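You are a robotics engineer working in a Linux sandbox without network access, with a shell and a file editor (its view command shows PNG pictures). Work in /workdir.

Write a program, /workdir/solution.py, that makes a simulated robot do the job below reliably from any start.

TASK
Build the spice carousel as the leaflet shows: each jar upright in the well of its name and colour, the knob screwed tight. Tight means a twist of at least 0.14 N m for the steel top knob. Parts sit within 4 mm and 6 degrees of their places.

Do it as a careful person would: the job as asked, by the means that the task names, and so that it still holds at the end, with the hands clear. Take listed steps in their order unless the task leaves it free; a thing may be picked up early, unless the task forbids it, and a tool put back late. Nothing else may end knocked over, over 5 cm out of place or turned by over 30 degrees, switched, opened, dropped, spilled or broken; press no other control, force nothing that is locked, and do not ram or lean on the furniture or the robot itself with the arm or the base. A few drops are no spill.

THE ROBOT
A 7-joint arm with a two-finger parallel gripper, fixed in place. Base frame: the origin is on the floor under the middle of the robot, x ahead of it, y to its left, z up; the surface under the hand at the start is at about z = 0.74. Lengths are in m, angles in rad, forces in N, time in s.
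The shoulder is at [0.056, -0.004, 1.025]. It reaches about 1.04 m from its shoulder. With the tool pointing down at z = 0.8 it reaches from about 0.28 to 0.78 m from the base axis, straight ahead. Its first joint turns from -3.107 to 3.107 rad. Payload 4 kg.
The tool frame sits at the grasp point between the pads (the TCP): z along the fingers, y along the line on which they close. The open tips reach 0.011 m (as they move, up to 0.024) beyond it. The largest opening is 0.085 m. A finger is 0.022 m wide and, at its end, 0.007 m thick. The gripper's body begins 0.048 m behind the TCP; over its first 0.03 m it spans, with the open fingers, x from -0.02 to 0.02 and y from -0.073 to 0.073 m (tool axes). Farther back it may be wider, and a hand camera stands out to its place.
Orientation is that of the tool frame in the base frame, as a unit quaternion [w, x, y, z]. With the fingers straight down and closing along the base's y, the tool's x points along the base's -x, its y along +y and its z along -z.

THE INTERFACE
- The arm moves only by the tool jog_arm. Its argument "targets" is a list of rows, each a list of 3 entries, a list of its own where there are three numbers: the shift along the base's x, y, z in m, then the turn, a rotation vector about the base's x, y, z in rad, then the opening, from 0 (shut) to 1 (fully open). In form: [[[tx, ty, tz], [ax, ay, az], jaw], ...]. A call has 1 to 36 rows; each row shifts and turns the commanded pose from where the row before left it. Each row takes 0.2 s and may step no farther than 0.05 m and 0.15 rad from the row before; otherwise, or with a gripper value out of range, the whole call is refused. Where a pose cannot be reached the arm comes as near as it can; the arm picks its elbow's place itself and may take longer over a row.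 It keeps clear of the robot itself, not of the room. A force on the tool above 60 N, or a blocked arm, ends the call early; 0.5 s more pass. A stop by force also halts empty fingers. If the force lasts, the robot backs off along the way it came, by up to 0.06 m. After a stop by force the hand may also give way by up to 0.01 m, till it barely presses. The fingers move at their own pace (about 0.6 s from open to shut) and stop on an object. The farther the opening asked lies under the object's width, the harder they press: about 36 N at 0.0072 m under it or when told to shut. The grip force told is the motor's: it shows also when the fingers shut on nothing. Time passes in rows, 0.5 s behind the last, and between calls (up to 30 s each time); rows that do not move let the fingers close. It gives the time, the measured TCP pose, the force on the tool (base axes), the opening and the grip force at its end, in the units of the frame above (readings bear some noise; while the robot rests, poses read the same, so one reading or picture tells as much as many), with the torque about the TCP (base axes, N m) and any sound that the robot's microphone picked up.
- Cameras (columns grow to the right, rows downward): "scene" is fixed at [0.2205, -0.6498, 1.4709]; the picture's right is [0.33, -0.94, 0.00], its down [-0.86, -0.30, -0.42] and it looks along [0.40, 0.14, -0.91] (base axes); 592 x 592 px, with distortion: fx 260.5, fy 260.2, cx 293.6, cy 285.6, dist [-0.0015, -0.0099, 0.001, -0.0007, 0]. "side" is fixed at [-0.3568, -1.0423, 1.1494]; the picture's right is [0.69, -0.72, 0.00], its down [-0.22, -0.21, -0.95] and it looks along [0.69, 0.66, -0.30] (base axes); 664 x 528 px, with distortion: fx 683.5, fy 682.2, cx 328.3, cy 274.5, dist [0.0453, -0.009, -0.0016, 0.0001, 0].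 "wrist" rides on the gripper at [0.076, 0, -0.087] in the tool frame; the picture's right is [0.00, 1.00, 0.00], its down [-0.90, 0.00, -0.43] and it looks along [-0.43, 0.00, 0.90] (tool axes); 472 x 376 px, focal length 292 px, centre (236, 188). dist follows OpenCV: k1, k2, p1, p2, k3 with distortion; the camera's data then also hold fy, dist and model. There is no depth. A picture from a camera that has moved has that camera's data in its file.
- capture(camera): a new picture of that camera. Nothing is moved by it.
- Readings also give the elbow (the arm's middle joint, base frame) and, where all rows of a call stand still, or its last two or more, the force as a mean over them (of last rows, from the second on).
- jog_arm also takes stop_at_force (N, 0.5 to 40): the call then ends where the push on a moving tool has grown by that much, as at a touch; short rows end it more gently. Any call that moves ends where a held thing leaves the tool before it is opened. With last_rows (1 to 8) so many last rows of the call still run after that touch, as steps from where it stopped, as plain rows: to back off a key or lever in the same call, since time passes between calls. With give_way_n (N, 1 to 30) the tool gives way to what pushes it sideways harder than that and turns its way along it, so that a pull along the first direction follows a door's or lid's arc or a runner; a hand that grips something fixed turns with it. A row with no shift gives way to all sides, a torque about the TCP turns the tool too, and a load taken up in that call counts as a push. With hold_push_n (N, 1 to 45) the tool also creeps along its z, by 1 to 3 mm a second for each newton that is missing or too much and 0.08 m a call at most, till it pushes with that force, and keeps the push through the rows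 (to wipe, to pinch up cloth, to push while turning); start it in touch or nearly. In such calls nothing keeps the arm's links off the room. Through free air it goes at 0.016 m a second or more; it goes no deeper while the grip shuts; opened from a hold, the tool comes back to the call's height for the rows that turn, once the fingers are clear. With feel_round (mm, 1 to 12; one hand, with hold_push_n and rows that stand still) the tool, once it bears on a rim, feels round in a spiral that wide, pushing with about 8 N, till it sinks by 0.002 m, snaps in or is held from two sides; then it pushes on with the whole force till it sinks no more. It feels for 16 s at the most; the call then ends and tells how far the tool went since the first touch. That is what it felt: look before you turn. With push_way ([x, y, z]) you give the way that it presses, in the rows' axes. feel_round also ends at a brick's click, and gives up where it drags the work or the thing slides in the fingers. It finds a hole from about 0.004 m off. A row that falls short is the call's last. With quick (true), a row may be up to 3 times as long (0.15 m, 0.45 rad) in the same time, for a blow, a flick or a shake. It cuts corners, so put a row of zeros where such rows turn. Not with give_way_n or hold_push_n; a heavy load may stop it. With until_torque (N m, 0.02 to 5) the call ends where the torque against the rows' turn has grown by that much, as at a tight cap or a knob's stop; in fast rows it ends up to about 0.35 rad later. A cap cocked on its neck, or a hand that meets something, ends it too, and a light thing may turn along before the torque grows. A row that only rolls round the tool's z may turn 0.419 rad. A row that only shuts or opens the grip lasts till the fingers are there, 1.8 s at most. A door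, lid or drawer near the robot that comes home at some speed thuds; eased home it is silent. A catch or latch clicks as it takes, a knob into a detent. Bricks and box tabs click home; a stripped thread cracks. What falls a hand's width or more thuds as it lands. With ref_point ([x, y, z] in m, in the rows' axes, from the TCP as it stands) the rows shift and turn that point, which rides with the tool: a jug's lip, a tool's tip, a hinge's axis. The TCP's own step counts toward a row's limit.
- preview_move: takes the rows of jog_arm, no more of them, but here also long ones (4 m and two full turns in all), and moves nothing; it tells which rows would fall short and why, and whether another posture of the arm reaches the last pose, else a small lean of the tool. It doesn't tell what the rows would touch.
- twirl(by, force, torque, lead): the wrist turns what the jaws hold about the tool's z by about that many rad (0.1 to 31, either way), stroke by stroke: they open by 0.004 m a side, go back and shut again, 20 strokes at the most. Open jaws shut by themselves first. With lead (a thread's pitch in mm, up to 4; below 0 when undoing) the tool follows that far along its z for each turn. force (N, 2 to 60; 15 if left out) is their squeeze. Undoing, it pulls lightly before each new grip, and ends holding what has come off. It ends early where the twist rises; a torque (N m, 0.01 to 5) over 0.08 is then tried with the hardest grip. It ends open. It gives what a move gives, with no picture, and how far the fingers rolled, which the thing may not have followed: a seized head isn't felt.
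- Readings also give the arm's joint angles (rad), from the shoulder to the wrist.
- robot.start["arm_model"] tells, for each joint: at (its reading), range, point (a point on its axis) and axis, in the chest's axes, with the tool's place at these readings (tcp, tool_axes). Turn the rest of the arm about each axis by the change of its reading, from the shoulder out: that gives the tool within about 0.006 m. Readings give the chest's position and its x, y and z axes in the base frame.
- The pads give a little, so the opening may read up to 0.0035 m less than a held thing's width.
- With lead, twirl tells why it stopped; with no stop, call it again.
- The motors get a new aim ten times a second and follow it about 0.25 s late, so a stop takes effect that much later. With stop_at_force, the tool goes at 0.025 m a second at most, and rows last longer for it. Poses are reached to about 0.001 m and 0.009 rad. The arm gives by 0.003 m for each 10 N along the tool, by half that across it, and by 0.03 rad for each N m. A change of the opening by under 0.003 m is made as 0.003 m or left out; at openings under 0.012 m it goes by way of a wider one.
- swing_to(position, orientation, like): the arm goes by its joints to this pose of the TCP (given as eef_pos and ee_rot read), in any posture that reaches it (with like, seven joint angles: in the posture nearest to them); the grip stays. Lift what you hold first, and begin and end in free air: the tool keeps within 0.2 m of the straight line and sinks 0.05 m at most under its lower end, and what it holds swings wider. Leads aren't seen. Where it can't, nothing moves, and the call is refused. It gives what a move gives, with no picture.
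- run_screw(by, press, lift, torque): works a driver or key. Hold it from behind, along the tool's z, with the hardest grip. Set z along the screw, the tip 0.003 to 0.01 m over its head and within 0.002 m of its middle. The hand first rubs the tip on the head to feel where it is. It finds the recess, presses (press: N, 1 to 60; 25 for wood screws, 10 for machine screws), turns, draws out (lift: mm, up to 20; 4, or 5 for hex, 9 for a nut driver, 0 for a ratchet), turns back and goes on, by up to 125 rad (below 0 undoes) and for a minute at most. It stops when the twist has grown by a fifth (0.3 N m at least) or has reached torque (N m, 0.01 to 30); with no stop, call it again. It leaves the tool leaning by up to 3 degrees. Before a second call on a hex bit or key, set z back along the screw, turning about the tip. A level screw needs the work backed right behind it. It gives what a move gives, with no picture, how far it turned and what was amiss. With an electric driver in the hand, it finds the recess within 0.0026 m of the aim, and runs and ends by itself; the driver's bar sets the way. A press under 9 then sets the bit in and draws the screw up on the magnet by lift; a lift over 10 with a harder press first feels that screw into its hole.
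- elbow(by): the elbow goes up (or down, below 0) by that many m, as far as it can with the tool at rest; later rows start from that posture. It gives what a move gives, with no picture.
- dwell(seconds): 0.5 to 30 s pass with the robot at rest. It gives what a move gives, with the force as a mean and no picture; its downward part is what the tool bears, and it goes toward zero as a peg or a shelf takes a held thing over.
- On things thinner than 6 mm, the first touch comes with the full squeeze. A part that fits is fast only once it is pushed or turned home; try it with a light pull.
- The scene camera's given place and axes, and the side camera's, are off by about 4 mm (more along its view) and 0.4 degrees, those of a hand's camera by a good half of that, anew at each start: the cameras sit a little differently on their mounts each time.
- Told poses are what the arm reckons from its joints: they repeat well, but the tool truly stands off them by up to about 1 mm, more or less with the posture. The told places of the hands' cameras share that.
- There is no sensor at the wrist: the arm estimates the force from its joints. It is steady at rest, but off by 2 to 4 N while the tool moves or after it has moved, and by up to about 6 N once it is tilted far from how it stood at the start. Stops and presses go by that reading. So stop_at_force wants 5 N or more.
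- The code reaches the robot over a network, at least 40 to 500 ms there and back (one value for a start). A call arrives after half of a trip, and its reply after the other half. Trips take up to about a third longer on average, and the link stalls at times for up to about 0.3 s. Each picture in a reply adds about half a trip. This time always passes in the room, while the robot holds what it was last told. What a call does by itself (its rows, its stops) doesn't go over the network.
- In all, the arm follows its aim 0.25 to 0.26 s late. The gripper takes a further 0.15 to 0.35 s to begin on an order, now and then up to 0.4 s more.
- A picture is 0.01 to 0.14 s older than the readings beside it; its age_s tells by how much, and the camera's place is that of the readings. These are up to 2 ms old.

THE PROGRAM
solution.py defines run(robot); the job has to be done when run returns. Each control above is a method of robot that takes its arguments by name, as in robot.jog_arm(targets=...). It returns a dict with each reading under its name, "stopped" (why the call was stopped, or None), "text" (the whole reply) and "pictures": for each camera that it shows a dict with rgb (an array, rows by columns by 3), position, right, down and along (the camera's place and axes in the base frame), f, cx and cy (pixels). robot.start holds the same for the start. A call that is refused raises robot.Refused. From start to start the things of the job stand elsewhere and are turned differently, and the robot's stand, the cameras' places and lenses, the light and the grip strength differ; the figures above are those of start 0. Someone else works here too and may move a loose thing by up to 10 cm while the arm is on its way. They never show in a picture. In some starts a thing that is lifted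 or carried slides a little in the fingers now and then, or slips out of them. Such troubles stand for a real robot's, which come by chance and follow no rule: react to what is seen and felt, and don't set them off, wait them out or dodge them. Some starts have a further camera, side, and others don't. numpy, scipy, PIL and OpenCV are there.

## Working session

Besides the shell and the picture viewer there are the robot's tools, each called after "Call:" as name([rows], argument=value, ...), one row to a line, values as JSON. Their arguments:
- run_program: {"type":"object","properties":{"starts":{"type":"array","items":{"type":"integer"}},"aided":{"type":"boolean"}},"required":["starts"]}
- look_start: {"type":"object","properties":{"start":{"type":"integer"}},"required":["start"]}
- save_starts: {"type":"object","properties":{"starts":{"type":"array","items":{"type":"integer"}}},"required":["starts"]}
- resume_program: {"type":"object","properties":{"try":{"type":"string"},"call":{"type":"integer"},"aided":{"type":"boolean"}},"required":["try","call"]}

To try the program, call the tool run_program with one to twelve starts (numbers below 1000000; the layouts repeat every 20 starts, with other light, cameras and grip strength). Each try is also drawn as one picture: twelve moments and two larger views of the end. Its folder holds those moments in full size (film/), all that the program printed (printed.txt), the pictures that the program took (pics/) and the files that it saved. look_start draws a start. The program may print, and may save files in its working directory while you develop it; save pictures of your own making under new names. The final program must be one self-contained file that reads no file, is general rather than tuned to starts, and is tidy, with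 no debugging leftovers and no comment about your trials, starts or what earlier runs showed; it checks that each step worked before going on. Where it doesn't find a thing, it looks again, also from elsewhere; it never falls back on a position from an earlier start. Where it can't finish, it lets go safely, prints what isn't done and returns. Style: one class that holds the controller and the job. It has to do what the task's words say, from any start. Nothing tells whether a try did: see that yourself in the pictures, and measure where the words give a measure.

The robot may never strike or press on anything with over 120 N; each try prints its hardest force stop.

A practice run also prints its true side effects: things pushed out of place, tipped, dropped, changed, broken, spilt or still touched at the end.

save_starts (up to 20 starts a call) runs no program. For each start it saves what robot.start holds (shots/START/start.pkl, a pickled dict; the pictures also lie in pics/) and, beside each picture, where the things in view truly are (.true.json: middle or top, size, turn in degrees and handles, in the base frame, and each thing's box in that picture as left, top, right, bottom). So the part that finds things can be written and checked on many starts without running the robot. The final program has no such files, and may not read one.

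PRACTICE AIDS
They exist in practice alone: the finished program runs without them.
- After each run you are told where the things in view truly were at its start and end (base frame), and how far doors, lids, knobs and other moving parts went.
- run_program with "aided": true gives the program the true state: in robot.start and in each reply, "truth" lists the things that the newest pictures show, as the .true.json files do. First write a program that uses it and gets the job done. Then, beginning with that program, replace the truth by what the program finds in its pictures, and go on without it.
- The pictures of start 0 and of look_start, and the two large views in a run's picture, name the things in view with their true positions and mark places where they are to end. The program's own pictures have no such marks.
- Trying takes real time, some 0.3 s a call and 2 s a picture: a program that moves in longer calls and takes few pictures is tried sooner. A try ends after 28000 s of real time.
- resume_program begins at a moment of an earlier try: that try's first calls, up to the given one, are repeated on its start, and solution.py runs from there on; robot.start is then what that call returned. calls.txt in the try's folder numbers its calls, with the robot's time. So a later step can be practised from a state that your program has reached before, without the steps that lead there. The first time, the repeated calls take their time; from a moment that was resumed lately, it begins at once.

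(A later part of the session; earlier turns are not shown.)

```bash
cd /workdir; ls runs | tail -12; for s in 26 29; do echo "=== $s"; cat runs/008_start$s/out.txt | cut -c1-220 | head -220; done
```

```text
005_start7
006_start0
007_start16
007_start3
008_start24
008_start25
008_start26
008_start28
008_start29
008_start30
008_start31
008_start32
=== 26
   0.0 wall 13:51:22
  15.9     swing_to [0.2835, -0.3556, 1.045] F [-1.3, -2.2, -0.4] gap 0.0852   
  20.5   search 1 missing ['chili', 'cayenne', 'turmeric', 'sumac', 'pepper', 'thyme', 'juniper', 'salt', 'clove', 'spacer', 'bearing', 'knob'] (6.8s)
  43.7     swing_to [0.4298, -0.2, 1.045] F [-1.2, 0.8, -2.4] gap 0.0852   
  55.5     swing_to [0.2214, -0.3881, 1.0449] F [-1.1, 0.0, -0.3] gap 0.0852   
  59.6   calibrate [-2.   0.7 -3.7  1.4  1.9 -1.1] level 0.7541 (0.6s)
  59.6   search 1 missing [] (10.1s)
  59.6   calibrate [-2.   0.7 -3.6  1.5  1.9 -1. ] level 0.7540 (2.0s)
  59.6   fit_carousel True 0.83 err[-1.  -0.2  1.5] tilt 0/0 (0.1s)
  59.6   confirm missing [] built 1 base0.83 bamb0.71 waln0.68 chil0.86 pepp0.83 spac0.83 caye0.81 clov0.80 suma0.84 thym0.79 juni0.79 bear0.72 turm0.75 knob0.68 salt0.68 (2.9s)
  59.6   survey chili [ 0.735 -0.255  0.754] err[-1.2  0.1  2. ] tilt 0/0; pepper [ 0.676 -0.194  0.754] err[-1.   0.2  2. ] tilt 0/0; cayenne [ 0.617 -0.133  0.754] err[-0.5 -1.   2. ] tilt 0/0; clove [ 0.15  -0.581  0.
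  59.6 INSTALL bearing
  59.6   plan bearing (3.84, 0.87, 0.0) (0.3s)
  84.4   refit bearing True 0.74/68 err[-0.2 -0.4  2.5] tilt 0/0 (0.0s)
  86.2   refit bearing True 0.80/116 err[0.4 0.3 2.5] tilt 0/0 (0.0s)
  94.9   pick gap 0.0517 q [ 0.26  1.24  0.84  1.39 -0.08  1.23 -2.07] nominal [-0.16  1.09  0.    1.37  0.63  1.39 -2.63] (0.3s)
  96.2   refit_held 0.57/129 off [-11.8  -0.   22.2] err[1.1 0.4 1.8] tilt 0/0 (0.0s)
 100.8   refit_held 0.68/129 off [-11.8  -0.   22.2] err[0.9 0.3 2.3] tilt 0/0 (0.0s)
 104.5   carry q [-0.09  1.1   0.94  0.99  0.06  1.47 -1.73] nominal [-0.43  0.97  0.    0.97  0.77  1.64 -2.13] (0.4s)
 104.5   refit_held 0.36/130 off [-11.8  -0.   22.2] err[1.3 0.5 1.3] tilt 0/0 (0.0s)
 117.5     jog_arm [0.4611, -0.4228, 0.7912] F [-2.5, -0.8, 3.7] gap 0.0517 stopped in row 16: the force on the tool changed by as much   
 117.5   lower short -0.2 (0.0s)
 122.1   fit_carousel True 0.84/190 err[ 0.7 -0.5  1.5] tilt 0/0 (0.0s)
 122.1   refit bearing True 0.84/58 err[ 0.2 -0.9  2.5] tilt 0/0 (0.0s)
 122.1 INSTALL walnut tier
 122.1   plan walnut tier (4.71, 0.87, 0.0) (0.5s)
 128.8     swing_to [0.3671, -0.2868, 1.0454] F [-1.1, -1.1, 0.6] gap 0.0852   
 133.2   refit walnut tier True 0.68/837 err[-0.1 -0.1  1.7] tilt 0/0 yaw -136.0 (0.0s)
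 134.9   refit walnut tier True 0.67/1159 err[-0.9  0.4  1.7] tilt 0/0 yaw -136.0 (0.1s)
 143.6   pick gap 0.0296 q [ 0.11  1.1   0.4   1.37  0.67  0.92 -2.13] nominal [-0.1   1.07  0.    1.36  1.02  1.11 -2.33] (0.3s)
 144.8   refit_held 0.68/794 off [-19.3  -0.   29.7] err[0.  0.3 1.3] tilt 0/0 yaw -136.0 (0.5s)
 148.6   refit_held 0.54/793 off [-19.3  -0.   29.7] err[-0.5  0.1  1.6] tilt 0/0 yaw -136.0 (0.5s)
 153.7   carry q [-0.08  0.64  0.5   1.7   0.84  0.76 -1.9 ] nominal [-0.4   0.61  0.    1.69  1.12  0.98 -2.09] (1.3s)
 153.7   refit_held 0.61/798 off [-19.3  -0.   29.7] err[-0.5 -0.4  1.9] tilt 0/0 yaw -136.0 (0.5s)
 166.8     jog_arm [0.4555, -0.4191, 0.8103] F [-0.5, -1.1, 2.1] gap 0.0296 stopped in row 14: the force on the tool changed by as much   
 166.8   lower short -0.6 (0.0s)
 171.9   fit_carousel True 0.69/846 err[-0.2 -0.7  2. ] tilt 0/1 yaw -136.0 (0.1s)
 171.9   refit walnut tier True 0.69/846 err[-0.2 -0.7  2. ] tilt 0/1 yaw -136.0 (0.0s)
 171.9 INSTALL pepper
 171.9   plan pepper (0.17, 0, 0.17) (0.8s)
 178.3   refit pepper True 0.88/57 err[-0.3  0.4  2. ] tilt 0/0 (0.0s)
 179.9   refit pepper True 0.84/89 err[-0.3  0.1  2. ] tilt 0/0 (0.0s)
 188.8   pick gap 0.0396 q [-0.5   1.07 -0.51  0.94  0.48  1.22  0.24] nominal [-0.31  1.02  0.    0.96 -0.    1.17  0.48] (0.2s)
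 190.0   refit_held 0.63/83 off [ 0.1 -0.  59.9] err[ 0.6 -0.5  1.8] tilt 0/0 (0.1s)
 195.5   refit_held 0.68/85 off [ 0.1 -0.  59.9] err[0.5 0.2 2.3] tilt 1/1 (0.1s)
 198.3   carry q [-1.02  0.84 -0.56  1.28  0.44  1.15  0.6 ] nominal [-0.73  0.77  0.    1.29 -0.01  1.09  0.91] (0.4s)
 198.3   refit_held 0.60/84 off [ 0.1 -0.  59.9] err[-0.4 -0.2  1.8] tilt 1/1 (0.1s)
 198.3   fit_carousel True 0.72/585 err[-0.2 -0.4  2. ] tilt 0/1 yaw -136.0 (0.1s)
 204.1     jog_arm [0.4835, -0.3759, 0.8401] F [-1.1, -1.2, 1.1] gap 0.0396 stopped in row 19: the force on the tool changed by as much   
 204.1   lower short -0.3 (0.0s)
 208.8   fit_carousel True 0.69/679 err[ 0.1 -1.   2. ] tilt 0/0 yaw -137.0 (0.1s)
 208.8   refit pepper True 0.82/46 err[-0.7 -0.3  2. ] tilt 0/0 (0.0s)
 208.8 INSTALL chili
 208.8   plan chili (5.93, 0.2, 0.17) (0.5s)
 212.2   refit chili True 0.84/51 err[-0.9 -0.3  2. ] tilt 0/0 (0.0s)
 213.8   refit chili True 0.82/81 err[-0.8  0.4  2. ] tilt 0/0 (0.0s)
 222.8   pick gap 0.0396 q [-0.5   1.09 -0.39  0.88  0.41  1.03 -0.18] nominal [-0.36  1.05  0.    0.89 -0.    1.    0.02] (0.2s)
 224.1   refit_held 0.68/77 off [-9.   0.  58.9] err[-0.7 -0.3  1.6] tilt 0/0 (0.1s)
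 232.4   refit_held 0.79/75 off [-9.   0.  58.9] err[-0.1  0.8  2. ] tilt 0/0 (0.1s)
 235.1   carry q [-1.26  0.65 -0.57  1.7   0.38  0.72  0.18] nominal [-0.89  0.57  0.    1.71 -0.15  0.69  0.64] (0.4s)
 235.1   refit_held 0.59/77 off [-9.   0.  58.9] err[-0.6  0.7  1.4] tilt 0/0 (0.1s)
 235.1   fit_carousel True 0.65/802 err[ 0.  -0.8  2. ] tilt 0/0 yaw -137.0 (0.1s)
 241.0     jog_arm [0.41, -0.3848, 0.8402] F [-0.8, -0.7, 0.7] gap 0.0396 stopped in row 19: the force on the tool changed by as much   
 241.0   lower short -0.2 (0.0s)
 245.9   fit_carousel True 0.68/710 err[-0.7  0.3  2. ] tilt 0/0 yaw -137.0 (0.1s)
 245.9   refit chili True 0.93/41 err[ 0.  -0.1  2.4] tilt 0/0 (0.0s)
 245.9 INSTALL cayenne
 245.9   plan cayenne (5.93, 0, 0.17) (0.8s)
 249.5     swing_to [0.3405, -0.3127, 1.045] F [-0.4, -0.8, -1.6] gap 0.0852   
 252.3   refit cayenne True 0.81/57 err[-0.2 -1.2  2. ] tilt 0/0 (0.0s)
 254.1   refit cayenne True 0.88/88 err[-0.4 -1.1  2. ] tilt 0/0 (0.0s)
 262.8   pick gap 0.0396 q [-0.32  0.86 -0.16  1.32  0.15  0.98 -0.22] nominal [-0.23  0.85  0.    1.32  0.    0.97 -0.12] (0.2s)
 264.0   refit_held 0.59/84 off [ 0.2  0.  61. ] err[0.4 0.1 2.3] tilt 0/0 (0.1s)
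 270.1   refit_held 0.88/84 off [ 0.2  0.  61. ] err[ 0.5 -0.6  1.8] tilt 1/1 (0.1s)
 275.9   carry q [-1.02  0.78 -0.17  1.28  0.14  1.1   0.48] nominal [-0.93  0.77  0.    1.28  0.01  1.1   0.57] (0.4s)
 275.9   refit_held 0.67/84 off [ 0.2  0.  61. ] err[0.4 0.1 3.2] tilt 0/0 (0.1s)
 275.9   fit_carousel True 0.65/763 err[-0.5  0.2  2. ] tilt 0/0 yaw -137.0 (0.1s)
 281.9     jog_arm [0.4, -0.4558, 0.8434] F [-2.5, -0.6, 0.9] gap 0.0393 stopped in row 20: the force on the tool changed by as much   
 281.9   lower short 1.1 (0.0s)
 286.4   fit_carousel True 0.64/604 err[-0.5 -1.2  2. ] tilt 0/0 yaw -136.0 (0.1s)
 286.4   refit cayenne True 0.96/47 err[ 0.4 -0.6  2. ] tilt 0/0 (0.0s)
 286.4 INSTALL turmeric
 286.4   plan turmeric (5.41, 0.2, 0.17) (0.6s)
 290.5   refit turmeric True 0.93/51 err[-0.7 -0.8  2. ] tilt 0/0 (0.0s)
 292.3   refit turmeric True 0.90/81 err[-0.8 -0.5  2. ] tilt 0/0 (0.0s)
 300.9   pick gap 0.0399 q [-0.14  1.    0.02  1.03  0.14  0.98 -0.78] nominal [-0.15  0.99  0.    1.03  0.16  0.98 -0.79] (0.2s)
 302.2   refit_held 0.80/78 off [-9.4  0.  59. ] err[-0.5 -0.4  1.7] tilt 0/0 (0.1s)
 309.5   refit_held 0.75/78 off [-9.4  0.  59. ] err[ 0.7 -0.1  2.5] tilt 0/0 (0.1s)
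 313.6   carry q [-0.94  0.78 -0.1   1.29  0.09  0.88 -0.04] nominal [-0.88  0.78  0.    1.29 -0.    0.88  0.02] (0.5s)
 313.6   refit_held 0.81/77 off [-9.4  0.  59. ] err[ 0.4 -0.6  2.5] tilt 0/0 (0.1s)
 313.6   fit_carousel True 0.67/420 err[-0.3 -0.4  2. ] tilt 0/1 yaw -136.0 (0.1s)
 319.3     jog_arm [0.4612, -0.4881, 0.841] F [-2.8, -0.5, 1.3] gap 0.0399 stopped in row 18: the force on the tool changed by as much   
 319.3   lower short 0.8 (0.0s)
 323.8   fit_carousel True 0.63/476 err[-0.6 -1.3  2. ] tilt 0/0 yaw -136.0 (0.1s)
 323.8   refit turmeric True 0.94/43 err[ 0.2 -0.2  2. ] tilt 0/0 (0.0s)
 323.8 INSTALL sumac
 323.8   plan sumac (5.76, 0, 0.17) (0.8s)
 328.2   refit sumac True 0.94/57 err[-0.5  0.1  2. ] tilt 0/0 (0.0s)
 329.7   refit sumac True 0.92/88 err[-0.4  0.1  2. ] tilt 0/0 (0.0s)
 338.6   pick gap 0.0399 q [-0.23  0.95 -0.19  1.12  0.17  1.08 -0.49] nominal [-0.14  0.94  0.    1.13 -0.01  1.07 -0.38] (0.2s)
 339.9   refit_held 0.67/85 off [-1.3  0.  60.2] err[ 0.7 -0.3  2.2] tilt 0/0 (0.1s)
 347.6     jog_arm [0.5744, -0.4137, 0.8585] F [-0.4, -1.7, -0.9] gap 0.0284 stopped in row 34: the held thing left the tool; the command  
 347.6 Setback: the sumac slipped out of the fingers
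 367.1   fit_carousel True 0.62 err[-0.8 -0.8  2. ] tilt 0/0 yaw -136.0 (0.5s)
 367.1   confirm missing ['sumac'] built 7 base0.44 bamb0.68 waln0.62 chil0.83 pepp0.71 spac0.76 caye0.75 clov0.75 thym0.75 juni0.80 bear0.00 turm0.70 knob0.67 salt0.66 (1.7s)
 367.1   survey walnut tier [ 0.453 -0.43   0.777] err[-0.8 -0.8  2. ] tilt 0/0 yaw -136.0; pepper [ 0.479 -0.381  0.781] err[-1.5 -2.2  1.5] tilt 0/5; spacer [ 0.298 -0.391  0.754] err[-0.9  0.1  2. ] tilt 0/0; cayenne 
 367.1 INSTALL sumac
 367.1   plan sumac (5.59, 0, 0.17) (0.8s)
 375.7   refit sumac True 0.84/57 err[-0.6 -0.1  2. ] tilt 0/0 (0.0s)
 377.3   refit sumac True 0.84/88 err[-0.5  0.   2. ] tilt 0/0 (0.0s)
 386.2   pick gap 0.0399 q [-0.61  1.03  0.14  0.92 -0.13  1.2   0.03] nominal [-0.66  1.03  0.    0.92 -0.    1.19 -0.04] (0.2s)
 387.5   refit_held 0.79/84 off [ 0.4  0.  60.1] err[-0.3  0.6  2.4] tilt 0/0 (0.1s)
 389.6   refit_held 0.62/85 off [ 0.4  0.  60.1] err[-0.7  0.3  1.9] tilt 0/0 (0.1s)
 392.3   carry q [-0.72  0.92  0.14  0.98 -0.12  1.26  0.14] nominal [-0.77  0.92  0.    0.97 -0.    1.25  0.07] (0.4s)
 392.3   refit_held 0.83/85 off [ 0.4  0.  60.1] err[ 0.6 -0.6  2.5] tilt 1/0 (0.1s)
 392.3   fit_carousel True 0.60/293 err[-0.7 -0.7  2. ] tilt 0/1 yaw -136.0 (0.1s)
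 398.1     jog_arm [0.5122, -0.4413, 0.8413] F [-2.2, -0.5, -0.1] gap 0.0396 stopped in row 19: the force on the tool changed by as much   
 398.1   lower short 0.6 (0.0s)
 402.5   fit_carousel True 0.59/391 err[-0.5 -0.7  2. ] tilt 0/1 yaw -136.0 (0.1s)
 402.5   refit sumac True 0.93/47 err[-0.4 -0.1  2. ] tilt 0/1 (0.0s)
 402.5 INSTALL spacer
 402.5   plan spacer (5.41, 0, 0.0) (0.9s)
 405.8   refit spacer True 0.90/54 err[-0.2 -0.1  2. ] tilt 0/0 (0.0s)
 407.6   refit spacer True 0.92/84 err[-0.6 -0.2  2. ] tilt 0/0 (0.0s)
 416.7   pick gap 0.0248 q [-0.92  0.64  0.17  1.79 -0.16  0.72  0.3 ] nominal [-1.03  0.64  0.    1.79 -0.01  0.71  0.17] (0.2s)
 417.9   refit_held 0.68/82 off [-0.2  0.  59.9] err[-0.3 -0.   2.3] tilt 0/0 (0.1s)
 421.9   refit_held 0.53/80 off [-0.2  0.  59.9] err[ 0.4 -0.4  2.1] tilt 0/0 (0.1s)
 426.0   carry q [-0.74  0.7   0.2   1.03 -0.13  1.41  0.05] nominal [-0.83  0.7   0.    1.03 -0.    1.41 -0.04] (0.5s)
 426.0   refit_held 0.40/78 off [-0.2  0.  59.9] err[ 0.7 -0.6  0.8] tilt 0/0 (0.1s)
 426.0   fit_carousel True 0.58/374 err[-0.6 -1.   2. ] tilt 0/1 yaw -136.0 (0.1s)
 438.2     jog_arm [0.4533, -0.4297, 0.8668] F [-1.8, 0.1, 0.3] gap 0.024 stopped in row 11: the force on the tool changed by as much   
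 438.2   lower short -2.1 (0.0s)
 443.1   fit_carousel True 0.55/409 err[-0.5 -1.   2. ] tilt 0/1 yaw -136.0 (0.1s)
 443.1   refit spacer True 0.57/51 err[ 0.8 -2.   2. ] tilt 0/0 (0.0s)
 443.1 INSTALL bamboo tier
 443.1   plan bamboo tier (4.54, 0, 0.0) (0.5s)
 446.2   refit bamboo tier True 0.82/743 err[ 0.  -0.8  1.7] tilt 0/0 yaw -136.0 (0.0s)
 447.9   refit bamboo tier True 0.73/1080 err[-0.  -0.6  1.7] tilt 0/0 yaw -136.0 (0.1s)
 456.8   pick gap 0.0296 q [-1.04  0.96  0.2   1.16 -0.2   1.02  0.28] nominal [-1.14  0.96  0.    1.16 -0.    1.01  0.16] (0.3s)
 458.1   refit_held 0.67/1092 off [ 0.2  0.  38.1] err[ 0.2 -0.6  2.2] tilt 0/0 yaw -136.0 (0.5s)
 461.8   refit_held 0.67/1086 off [ 0.2  0.  38.1] err[-0.3 -0.8  1.6] tilt 0/0 yaw -136.0 (0.5s)
 466.9   carry q [-0.73  0.71  0.22  1.09 -0.15  1.35 -0.05] nominal [-0.83  0.71  0.    1.08 -0.    1.34 -0.15] (1.2s)
 466.9   refit_held 0.34/1089 off [ 0.2  0.  38.1] err[-0.3 -0.3  3.7] tilt 0/0 yaw -132.0 (0.5s)
 475.7     jog_arm [0.4532, -0.4296, 0.9001] F [-1.5, -0.7, 0.6] gap 0.0292 stopped in row 32: the force on the tool changed by as much   
 475.7   lower short 1.0 (0.0s)
 480.5   fit_carousel True 0.72/1033 err[-0.  -1.2  2. ] tilt 0/1 yaw -132.0 (0.1s)
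 480.5   refit bamboo tier True 0.80/1032 err[ 0.2 -0.9  2. ] tilt 0/1 yaw -132.0 (0.1s)
 480.5 INSTALL thyme
 480.5   plan thyme (5.24, 0, -0.87) (0.8s)
 484.7   refit thyme True 0.81/57 err[-1.  -0.1  2. ] tilt 0/0 (0.0s)
 486.3   refit thyme True 0.76/89 err[-1.1 -0.6  2. ] tilt 0/0 (0.0s)
 494.9   pick gap 0.0399 q [-1.27  1.05  0.22  0.88 -0.21  1.23  0.4 ] nominal [-1.34  1.05  0.    0.87 -0.    1.22  0.3 ] (0.2s)
 496.2   refit_held 0.73/84 off [-0.   0.  60.5] err[-0.3 -0.2  1.7] tilt 0/0 (0.1s)
 498.3     jog_arm [0.2304, -0.5958, 0.8343] F [0.0, 0.8, -1.8] gap 0.0284 stopped in row 6: the held thing left the tool; the commande  
 498.3 Setback: the thyme slipped out of the fingers
 518.6   fit_carousel True 0.69 err[ 0.3 -0.6  2. ] tilt 0/0 yaw -132.0 (0.8s)
 518.6   confirm missing ['thyme'] built 10 base0.39 bamb0.69 waln0.61 chil0.13 pepp0.15 spac0.00 caye0.20 clov0.78 juni0.81 bear0.00 turm0.10 knob0.70 salt0.69 suma0.08 (1.3s)
 518.6   survey walnut tier [ 0.453 -0.43   0.777] err[-0.7 -0.6  2. ] tilt 0/0 yaw -136.0; chili [ 0.412 -0.386  0.781] err[-0.9  1.1  2. ] tilt 0/0; pepper [ 0.482 -0.377  0.781] err[ 0.1 -0.9  2. ] tilt 0/0; clove [ 0
 518.6 INSTALL thyme
 518.6   plan thyme (5.24, 0, -0.87) (0.9s)
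 525.5   refit thyme True 0.86/56 err[-0.4 -0.6  2. ] tilt 0/0 (0.0s)
 527.2   refit thyme True 0.86/88 err[-0.  -0.6  2. ] tilt 0/0 (0.0s)
 536.8   pick gap 0.0399 q [-1.12  1.02  0.44  1.01 -0.4   1.19  0.47] nominal [-1.3   1.    0.    0.99 -0.    1.15  0.25] (0.2s)
 538.1   refit_held 0.73/84 off [-0.8 -0.  60. ] err[ 0.4 -0.1  2.2] tilt 0/0 (0.1s)
 543.8   refit_held 0.83/84 off [-0.8 -0.  60. ] err[-0.2  0.4  1.8] tilt 0/0 (0.1s)
 548.9   carry q [-0.55  0.61  0.52  1.37 -0.3   1.25  0.  ] nominal [-0.84  0.58  0.    1.35 -0.    1.21 -0.24] (0.4s)
 548.9   refit_held 0.65/85 off [-0.8 -0.  60. ] err[0.1 0.1 1.9] tilt 0/0 (0.1s)
 548.9   fit_carousel True 0.77/820 err[ 0.2 -0.8  2. ] tilt 0/0 yaw -132.0 (0.1s)
 554.4     jog_arm [0.4081, -0.3904, 0.9238] F [-2.3, 1.0, 1.4] gap 0.0399 stopped in row 17: the force on the tool changed by as much   
 554.4   lower short -1.0 (0.0s)
 559.3   fit_carousel True 0.75/791 err[-0.  -0.6  2. ] tilt 2/2 yaw -132.0 (0.1s)
 559.3   refit thyme True 0.87/65 err[-0.2  0.6  2.1] tilt 2/2 (0.0s)
 559.3 INSTALL clove
 559.3   plan clove (5.24, 0, -0.87) (0.9s)
 563.6   refit clove True 0.93/53 err[-0.8  0.6  2. ] tilt 0/0 (0.0s)
 565.1   refit clove True 0.91/88 err[-0.3  0.1  2. ] tilt 0/0 (0.0s)
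 574.0   pick gap 0.0396 q [-1.19  0.91  0.46  1.28 -0.41  1.05  0.66] nominal [-1.42  0.88  0.    1.26 -0.    1.    0.38] (0.2s)
< truncated lines 192-282 >
...-0.7  2.4] tilt 0/0 (0.1s)
 230.1   refit_held 0.55/86 off [-0.4 -0.  60.2] err[0.5 0.  1.3] tilt 0/1 (0.1s)
 233.5   carry q [-0.78  0.8  -0.    1.23 -0.03  1.12 -0.43] nominal [-0.78  0.8   0.    1.23 -0.03  1.11 -0.43] (0.4s)
 233.5   refit_held 0.67/85 off [-0.4 -0.  60.2] err[ 0.6 -0.8  1.5] tilt 1/1 (0.1s)
 233.5   fit_carousel True 0.61/992 err[-0.3 -0.4 -1.1] tilt 0/1 yaw -136.0 (0.1s)
 239.9     jog_arm [0.4811, -0.4041, 0.8401] F [-0.3, -1.7, -0.8] gap 0.0396 stopped in row 18: the force on the tool changed by as much   
 242.0     jog_arm [0.4807, -0.4038, 0.8399] F [-0.2, -1.7, -0.7] gap 0.0396 stopped in row 6: the force on the tool changed by as much a  
 242.0   lower short 3.1 (0.0s)
 247.8   fit_carousel True 0.70/798 err[ 0.1 -1.  -1.1] tilt 0/1 yaw -137.0 (0.1s)
 247.8   refit pepper True 0.74/63 err[-0.2  0.6 -1.8] tilt 0/1 (0.0s)
 247.8 INSTALL chili
 247.8   plan chili (5.59, 0.2, 0.17) (0.5s)
 252.4   refit chili True 0.93/51 err[-0.3 -0.5  1.9] tilt 0/0 (0.0s)
 254.6   refit chili True 0.95/81 err[ 0.2 -0.6  1.9] tilt 0/0 (0.0s)
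 264.9   pick gap 0.04 q [-0.38  1.09 -0.04  0.82  0.12  1.05 -0.38] nominal [-0.37  1.09  0.    0.81  0.07  1.05 -0.36] (0.2s)
 266.4   refit_held 0.52/79 off [-10.   -0.   58.7] err[0.4 0.4 2.1] tilt 0/0 (0.1s)
 274.6   refit_held 0.67/80 off [-10.   -0.   58.7] err[ 0.  -0.   2.8] tilt 1/1 (0.1s)
 278.1   carry q [-0.97  0.61 -0.13  1.65  0.1   0.7   0.09] nominal [-0.88  0.6   0.    1.65 -0.03  0.7   0.19] (0.4s)
 278.1   refit_held 0.55/79 off [-10.   -0.   58.7] err[ 0.7 -0.   2.1] tilt 1/1 (0.1s)
 278.1   fit_carousel True 0.60/843 err[ 0.6 -0.7 -1.1] tilt 0/1 yaw -137.0 (0.1s)
 284.3     jog_arm [0.4092, -0.4122, 0.84] F [-1.4, -0.1, 0.0] gap 0.04 stopped in row 17: the force on the tool changed by as much   
 286.2     jog_arm [0.4096, -0.4117, 0.8401] F [-1.7, -0.5, -0.3] gap 0.04 stopped in row 6: the force on the tool changed by as much a  
 286.2   lower short 3.1 (0.0s)
 291.8   fit_carousel True 0.64/736 err[-0.2 -1.4 -1.1] tilt 0/1 yaw -136.0 (0.1s)
 291.8   refit chili True 0.86/57 err[-0.5 -0.5 -1.1] tilt 0/1 (0.0s)
 291.8 INSTALL cayenne
 291.8   plan cayenne (5.93, 0, 0.17) (0.8s)
 296.5   refit cayenne True 0.87/57 err[ 0.9 -1.2  1.9] tilt 0/0 (0.0s)
 298.7   refit cayenne True 0.93/88 err[ 0.9 -0.8  1.9] tilt 0/0 (0.0s)
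 308.7   pick gap 0.0396 q [-0.38  0.87 -0.19  1.31  0.18  0.97 -0.2 ] nominal [-0.28  0.85  0.    1.32  0.    0.96 -0.08] (0.2s)
 310.3   refit_held 0.68/86 off [-0.  -0.  59.9] err[ 1.1 -0.5  2.6] tilt 0/0 (0.1s)
 317.5   refit_held 0.63/85 off [-0.  -0.  59.9] err[1.1 0.2 2.3] tilt 1/1 (0.1s)
 322.9   carry q [-1.06  0.83 -0.22  1.2   0.2   1.13  0.48] nominal [-0.95  0.81  0.    1.21  0.02  1.11  0.6 ] (0.5s)
 322.9   refit_held 0.54/84 off [-0.  -0.  59.9] err[1.3 0.1 1.4] tilt 1/1 (0.1s)
 322.9   fit_carousel True 0.59/776 err[ 0.1 -0.7 -1.1] tilt 0/2 yaw -136.0 (0.1s)
 329.0     jog_arm [0.3972, -0.4838, 0.8408] F [0.2, -0.6, 0.5] gap 0.0396 stopped in row 16: the force on the tool changed by as much   
 331.1     jog_arm [0.3967, -0.4831, 0.8405] F [0.4, -1.7, 0.1] gap 0.0396 stopped in row 6: the force on the tool changed by as much a  
 331.1   lower short 3.7 (0.0s)
 332.7   refit_held 0.49/86 off [-0.  -0.  59.9] err[0.7 0.2 2.6] tilt 2/2 (0.1s)
 332.7   fit_carousel True 0.60/772 err[ 0.1 -0.6 -1.1] tilt 0/2 yaw -136.0 (0.1s)
 338.7     jog_arm [0.3971, -0.4836, 0.8406] F [1.3, -1.3, 1.0] gap 0.0396 stopped in row 16: the force on the tool changed by as much   
 340.7     jog_arm [0.3965, -0.4826, 0.8408] F [0.6, -1.5, 1.0] gap 0.0396 stopped in row 6: the force on the tool changed by as much a  
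 340.7   lower short 4.0 (0.0s)
 342.2   refit_held 0.77/86 off [-0.  -0.  59.9] err[ 1.2 -0.3  1.9] tilt 2/2 (0.1s)
 342.2   fit_carousel True 0.61/768 err[ 0.3 -0.4 -1.1] tilt 0/2 yaw -136.0 (0.1s)
 348.0     jog_arm [0.3991, -0.4833, 0.8407] F [-1.1, -0.3, -0.2] gap 0.0396 stopped in row 16: the force on the tool changed by as much   
 350.1     jog_arm [0.399, -0.4835, 0.8406] F [-1.2, -0.2, -0.6] gap 0.0396 stopped in row 6: the force on the tool changed by as much a  
 350.1   lower short 3.8 (0.0s)
 351.7   refit_held 0.79/85 off [-0.  -0.  59.9] err[ 1.3 -0.4  2.6] tilt 2/2 (0.1s)
 351.7   fit_carousel True 0.62/772 err[ 0.3 -0.1 -1.1] tilt 0/2 yaw -135.0 (0.1s)
 357.8     jog_arm [0.3979, -0.4819, 0.8408] F [-0.7, -0.2, 1.2] gap 0.0396 stopped in row 16: the force on the tool changed by as much   
 359.8     jog_arm [0.3971, -0.482, 0.8404] F [-1.4, 0.3, 1.1] gap 0.0396 stopped in row 6: the force on the tool changed by as much a  
 359.8   lower short 3.7 (0.0s)
 361.4   refit_held 0.83/83 off [-0.  -0.  59.9] err[ 1.1 -0.2  2.3] tilt 2/2 (0.1s)
 361.4   fit_carousel True 0.53/764 err[ 0.4 -0.1 -1.1] tilt 0/1 yaw -137.0 (0.1s)
 367.5     jog_arm [0.3968, -0.4843, 0.8409] F [0.4, -0.8, 0.9] gap 0.0396 stopped in row 16: the force on the tool changed by as much   
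 369.5     jog_arm [0.3958, -0.4831, 0.8406] F [1.8, -0.6, -0.1] gap 0.0396 stopped in row 6: the force on the tool changed by as much a  
 369.5   lower short 3.6 (0.0s)
 371.1   refit_held 0.78/86 off [-0.  -0.  59.9] err[1.1 0.1 2.1] tilt 1/1 (0.1s)
 371.1   fit_carousel True 0.52/776 err[ 1.7 -0.7 -1.1] tilt 0/1 yaw -138.0 (0.1s)
 377.7     jog_arm [0.3975, -0.4842, 0.8407] F [-0.6, 0.1, -0.3] gap 0.0396 stopped in row 19: the force on the tool changed by as much   
 379.7     jog_arm [0.3977, -0.4845, 0.8406] F [-0.8, 0.0, 0.1] gap 0.0396 stopped in row 5: the force on the tool changed by as much a  
 379.7   lower short 3.3 (0.0s)
 385.2   fit_carousel True 0.61/616 err[ 0.9 -0.5 -1.1] tilt 0/1 yaw -135.0 (0.1s)
 385.2   refit cayenne True 0.84/50 err[-0.5 -0.3 -1.9] tilt 0/1 (0.0s)
 385.2 INSTALL turmeric
 385.2   plan turmeric (5.41, 0.2, 0.17) (0.6s)
 389.8   refit turmeric True 0.93/51 err[ 0.8 -1.   1.9] tilt 0/0 (0.0s)
 392.1   refit turmeric True 0.95/81 err[ 0.4 -0.7  1.9] tilt 0/0 (0.0s)
 402.3   pick gap 0.04 q [-0.19  1.    0.01  1.03  0.15  0.97 -0.76] nominal [-0.19  1.    0.    1.03  0.16  0.97 -0.77] (0.2s)
 403.7   refit_held 0.84/79 off [-9.   0.  59.2] err[0.1 0.3 1.6] tilt 0/0 (0.1s)
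 411.6   refit_held 0.85/78 off [-9.   0.  59.2] err[0.2 0.3 1.6] tilt 1/1 (0.1s)
 416.4   carry q [-1.    0.82 -0.14  1.22  0.11  0.89 -0.02] nominal [-0.92  0.81  0.    1.23 -0.03  0.89  0.07] (0.5s)
 416.4   refit_held 0.44/77 off [-9.   0.  59.2] err[1.5 0.4 2.1] tilt 1/1 (0.1s)
 416.4   fit_carousel True 0.65/416 err[ 0.5 -0.2 -1.1] tilt 0/1 yaw -135.0 (0.1s)
 422.6     jog_arm [0.4602, -0.5156, 0.8407] F [-0.8, -0.4, 2.1] gap 0.04 stopped in row 17: the force on the tool changed by as much   
 424.7     jog_arm [0.4596, -0.5146, 0.8408] F [-0.4, -0.4, 1.6] gap 0.04 stopped in row 6: the force on the tool changed by as much a  
 424.7   lower short 4.0 (0.0s)
 426.1   refit_held 0.58/77 off [-9.   0.  59.2] err[0.6 0.1 2.6] tilt 1/1 (0.1s)
 426.1   fit_carousel True 0.67/419 err[ 0.   0.2 -1.1] tilt 0/1 yaw -135.0 (0.1s)
 432.8     jog_arm [0.4593, -0.5144, 0.8407] F [0.3, -0.7, 1.7] gap 0.04 stopped in row 19: the force on the tool changed by as much   
 435.0     jog_arm [0.4588, -0.5142, 0.8404] F [0.1, -0.7, 1.8] gap 0.04 stopped in row 6: the force on the tool changed by as much a  
 435.0   lower short 3.0 (0.0s)
 439.9   fit_carousel True 0.67/473 err[ 0.   0.3 -1.1] tilt 0/1 yaw -135.0 (0.1s)
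 439.9   refit turmeric True 0.89/46 err[ 0.4 -0.  -0.7] tilt 0/1 (0.0s)
 439.9 INSTALL sumac
 439.9   plan sumac (5.76, 0, 0.17) (0.8s)
 444.9   refit sumac True 0.95/57 err[ 0.1 -0.7  1.9] tilt 0/0 (0.0s)
 446.9   refit sumac True 0.95/89 err[ 0.3 -0.8  1.9] tilt 0/0 (0.0s)
 458.5   pick gap 0.04 q [-0.27  0.95 -0.19  1.12  0.18  1.08 -0.44] nominal [-0.18  0.94  0.    1.13 -0.    1.07 -0.34] (0.2s)
 460.1   refit_held 0.48/86 off [-0.2 -0.  59.6] err[ 0.9 -0.2  2.1] tilt 0/0 (0.1s)
 467.9   refit_held 0.58/87 off [-0.2 -0.  59.6] err[ 0.6 -0.3  2.9] tilt 1/1 (0.1s)
 471.2   carry q [-0.89  0.97 -0.21  0.89  0.17  1.29  0.21] nominal [-0.81  0.96  0.    0.89 -0.01  1.28  0.3 ] (0.4s)
 471.2   refit_held 0.72/85 off [-0.2 -0.  59.6] err[ 0.2 -0.5  2. ] tilt 1/1 (0.1s)
 471.2   fit_carousel True 0.70/276 err[-0.1 -0.1 -1.1] tilt 0/1 yaw -135.0 (0.1s)
 477.8     jog_arm [0.5107, -0.4682, 0.8409] F [-0.3, 0.2, 0.6] gap 0.04 stopped in row 19: the force on the tool changed by as much   
 480.0     jog_arm [0.5106, -0.4678, 0.8407] F [0.2, 0.1, 0.6] gap 0.04 stopped in row 6: the force on the tool changed by as much a  
 480.0   lower short 2.2 (0.0s)
 485.5   fit_carousel True 0.66/383 err[-0.4 -0.  -1.1] tilt 0/1 yaw -135.0 (0.1s)
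 485.5   refit sumac True 0.89/46 err[ 0.3 -0.3 -0.3] tilt 0/1 (0.0s)
 485.5 INSTALL spacer
 485.5   plan spacer (5.59, 0, 0.0) (0.9s)
 489.3   refit spacer True 0.94/55 err[ 0.4 -1.4  1.9] tilt 0/0 (0.0s)
 491.4   refit spacer True 0.93/84 err[ 0.3 -1.2  1.9] tilt 0/0 (0.0s)
 502.2   pick gap 0.0248 q [-1.15  0.69 -0.14  1.69  0.13  0.77  0.25] nominal [-1.06  0.68  0.    1.69 -0.    0.77  0.36] (0.2s)
 503.6   refit_held 0.57/84 off [-0.6 -0.  60.8] err[ 1.3 -0.4  2.2] tilt 0/0 (0.1s)
 508.1   refit_held 0.61/84 off [-0.6 -0.  60.8] err[ 1.  -0.9  2.2] tilt 0/0 (0.1s)
 512.4   carry q [-0.93  0.77 -0.15  0.92  0.1   1.46  0.1 ] nominal [-0.86  0.76  0.    0.92 -0.    1.46  0.16] (0.5s)
 512.4   refit_held 0.44/81 off [-0.6 -0.  60.8] err[ 0.6 -0.5  1.5] tilt 0/0 (0.1s)
 512.4   fit_carousel True 0.66/386 err[ 0.1 -0.4 -1.1] tilt 0/1 yaw -135.0 (0.1s)
 525.1     jog_arm [0.4526, -0.4574, 0.8695] F [1.1, -0.1, -0.2] gap 0.0248 stopped in row 8: the force on the tool changed by as much a  
 527.1     jog_arm [0.4528, -0.4581, 0.8696] F [0.7, 0.3, 0.0] gap 0.0248 stopped in row 6: the force on the tool changed by as much a  
 527.1   lower short 2.9 (0.0s)
 532.4   fit_carousel True 0.59/420 err[-0.1 -0.5 -1.1] tilt 0/1 yaw -135.0 (0.1s)
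 532.4   refit spacer True 0.70/50 err[ 0.5 -1.2 -1.1] tilt 0/0 (0.0s)
 532.4 INSTALL bamboo tier
 532.4   plan bamboo tier (4.54, 0, 0.0) (0.4s)
 535.9   refit bamboo tier True 0.83/738 err[ 0.4 -0.5  1.6] tilt 0/0 yaw -136.0 (0.0s)
 538.0   refit bamboo tier True 0.84/1080 err[ 0.1 -0.4  1.6] tilt 0/0 yaw -136.0 (0.1s)
 548.0   pick gap 0.0296 q [-1.19  1.03 -0.08  1.    0.08  1.11  0.14] nominal [-1.16  1.03  0.    1.    0.    1.11  0.18] (0.3s)
 549.5   refit_held 0.62/1097 off [ 0.5  0.  38.5] err[ 1.  -1.3  1.4] tilt 0/0 yaw -136.0 (0.4s)
 549.5 Setback: the walnut tier has been moved
 567.4     jog_arm [0.3167, -0.5883, 0.792] F [0.0, -0.9, -0.4] gap 0.0296 stopped in row 7: the force on the tool changed by as much a  
 567.4   lower short -0.1 (0.0s)
 593.4   fit_carousel True 0.62 err[ 0.1 -0.9 -1.1] tilt 0/0 yaw -135.0 (0.6s)
 593.4   confirm missing [] built 9 base0.34 bamb0.78 waln0.62 chil0.86 suma0.73 clov0.87 pepp0.70 spac0.67 caye0.83 thym0.85 juni0.86 knob0.71 bear0.00 salt0.72 turm0.83 (1.8s)
 593.4   survey knob [ 0.236 -0.472  0.754] err[-0.1 -1.1  2. ] tilt 0/0 (2.0s)
 593.4 INSTALL bamboo tier
 593.4   plan bamboo tier (4.54, 0, 0.0) (0.4s)
 599.6   refit bamboo tier True 0.85/738 err[ 0.8 -1.1  1.6] tilt 0/0 yaw -135.0 (0.0s)
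 601.9   refit bamboo tier True 0.86/1079 err[ 0.6 -0.6  1.6] tilt 0/0 yaw -135.0 (0.1s)
 612.6   pick gap 0.0296 q [-1.1   1.03  0.15  1.01 -0.14  1.1   0.26] nominal [-1.16  1.03  0.    1.01  0.    1.1   0.19] (0.3s)
 614.1   refit_held 0.50/1082 off [-0.4 -0.  38.3] err[0.9 0.4 1.8] tilt 0/0 yaw -135.0 (0.4s)
 618.0   refit_held 0.63/1085 off [-0.4 -0.  38.3] err[-0.  -0.7  1.6] tilt 0/0 yaw -135.0 (0.4s)
 623.8   carry q [-0.79  0.77  0.17  0.99 -0.11  1.39 -0.05] nominal [-0.86  0.77  0.    0.98  0.01  1.39 -0.12] (1.1s)
 623.8   refit_held 0.68/1081 off [-0.4 -0.  38.3] err[ 0.3 -0.7  1.3] tilt 0/0 yaw -135.0 (0.4s)
 633.3     jog_arm [0.4524, -0.4582, 0.8991] F [-1.4, 1.4, 0.0] gap 0.0292 stopped in row 31: the force on the tool changed by as much   
 635.2     jog_arm [0.4527, -0.4582, 0.8992] F [-1.4, 0.6, 0.2] gap 0.0292 stopped in row 5: the force on the tool changed by as much a  
 635.2   lower short 3.0 (0.0s)
 640.8   fit_carousel True 0.62/1028 err[ 0.1 -0.  -1.1] tilt 0/1 yaw -135.0 (0.1s)
 640.8   refit bamboo tier True 0.62/1028 err[ 0.2  0.1 -1.1] tilt 0/1 yaw -135.0 (0.1s)
 640.8 INSTALL thyme
 640.8   plan thyme (5.06, 0.2, -0.7) (0.6s)
 645.4   refit thyme True 0.87/51 err[-0.1 -0.4  1.9] tilt 0/0 (0.0s)
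 647.5   refit thyme True 0.83/81 err[ 0.1 -0.5  1.9] tilt 0/0 (0.0s)
 657.5   pick gap 0.0392 q [-1.29  0.97  0.18  1.09 -0.24  0.9   0.29] nominal [-1.37  0.97  0.    1.09 -0.05  0.88  0.17] (0.2s)
 659.0   refit_held 0.60/79 off [-10.1   0.   58.8] err[ 1.1 -0.5  2.3] tilt 0/0 (0.1s)
 666.4   refit_held 0.69/77 off [-10.1   0.   58.8] err[ 0.4 -0.1  2.6] tilt 1/1 (0.1s)
 671.3   carry q [-0.68  0.5   0.25  1.53 -0.1   0.94 -0.2 ] nominal [-0.84  0.5   0.    1.52  0.06  0.94 -0.33] (0.4s)
 671.3   refit_held 0.64/77 off [-10.1   0.   58.8] err[ 1.1 -0.   1.9] tilt 1/1 (0.1s)
 671.3   fit_carousel True 0.64/862 err[ 0.9 -0.9 -1.1] tilt 0/1 yaw -135.0 (0.1s)
 677.5     jog_arm [0.4074, -0.4154, 0.9235] F [-1.3, -0.8, 0.3] gap 0.0392 stopped in row 17: the force on the tool changed by as much   
 679.4     jog_arm [0.4069, -0.4139, 0.9233] F [-1.6, -0.7, 0.4] gap 0.0392 stopped in row 5: the force on the tool changed by as much a  
 679.4   lower short 2.1 (0.0s)
 684.7   fit_carousel True 0.60/776 err[ 0.3 -0.6 -1.1] tilt 2/2 yaw -134.0 (0.1s)
 684.7   refit thyme True 0.75/81 err[-0.9  1.6 -0.2] tilt 2/2 (0.0s)
 684.7 INSTALL clove
 684.7   plan clove (5.06, 0, -0.7) (0.8s)
 689.2   refit clove True 0.93/54 err[-0.2 -0.6  1.9] tilt 0/0 (0.0s)
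 691.5   refit clove True 0.93/89 err[-0.3 -0.7  1.9] tilt 0/0 (0.0s)
 701.8   pick gap 0.04 q [-1.31  0.95  0.26  1.13 -0.24  1.09  0.35] nominal [-1.42  0.95  0.    1.12  0.    1.08  0.2 ] (0.2s)
 703.4   refit_held 0.85/85 off [-1.  -0.  59.8] err[ 0.9 -0.8  1.8] tilt 1/1 (0.1s)
 716.0   refit_held 0.91/85 off [-1.  -0.  59.8] err[-0.5 -0.3  2. ] tilt 2/2 (0.1s)
 719.4   carry q [-0.67  0.75  0.24  1.05 -0.19  1.34 -0.23] nominal [-0.78  0.75  0.    1.04 -0.02  1.33 -0.33] (0.4s)
 719.4   refit_held 0.78/84 off [-1.  -0.  59.8] err[-0.4 -1.1  1.9] tilt 2/2 (0.1s)
 719.4   fit_carousel True 0.65/824 err[-0.9 -0.6 -1.1] tilt 2/2 yaw -134.0 (0.1s)
 725.7     jog_arm [0.4936, -0.4142, 0.9238] F [0.2, -0.4, 1.3] gap 0.0396 stopped in row 18: the force on the tool changed by as much   
 727.8     jog_arm [0.4934, -0.414, 0.9237] F [0.0, -0.9, 1.7] gap 0.0396 stopped in row 6: the force on the tool changed by as much a  
 727.8   lower short 2.9 (0.0s)
 733.1   fit_carousel True 0.64/813 err[-1.  -0.6 -1.1] tilt 2/2 yaw -135.0 (0.1s)
 733.1   refit clove True 0.58/84 err[-1.8  1.9 -2.1] tilt 2/2 (0.0s)
 733.1 INSTALL salt
 733.1   plan salt (5.06, 0.2, -0.7) (0.5s)
 738.0   refit salt True 0.96/48 err[ 0.9 -0.6  1.9] tilt 0/0 (0.0s)
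```

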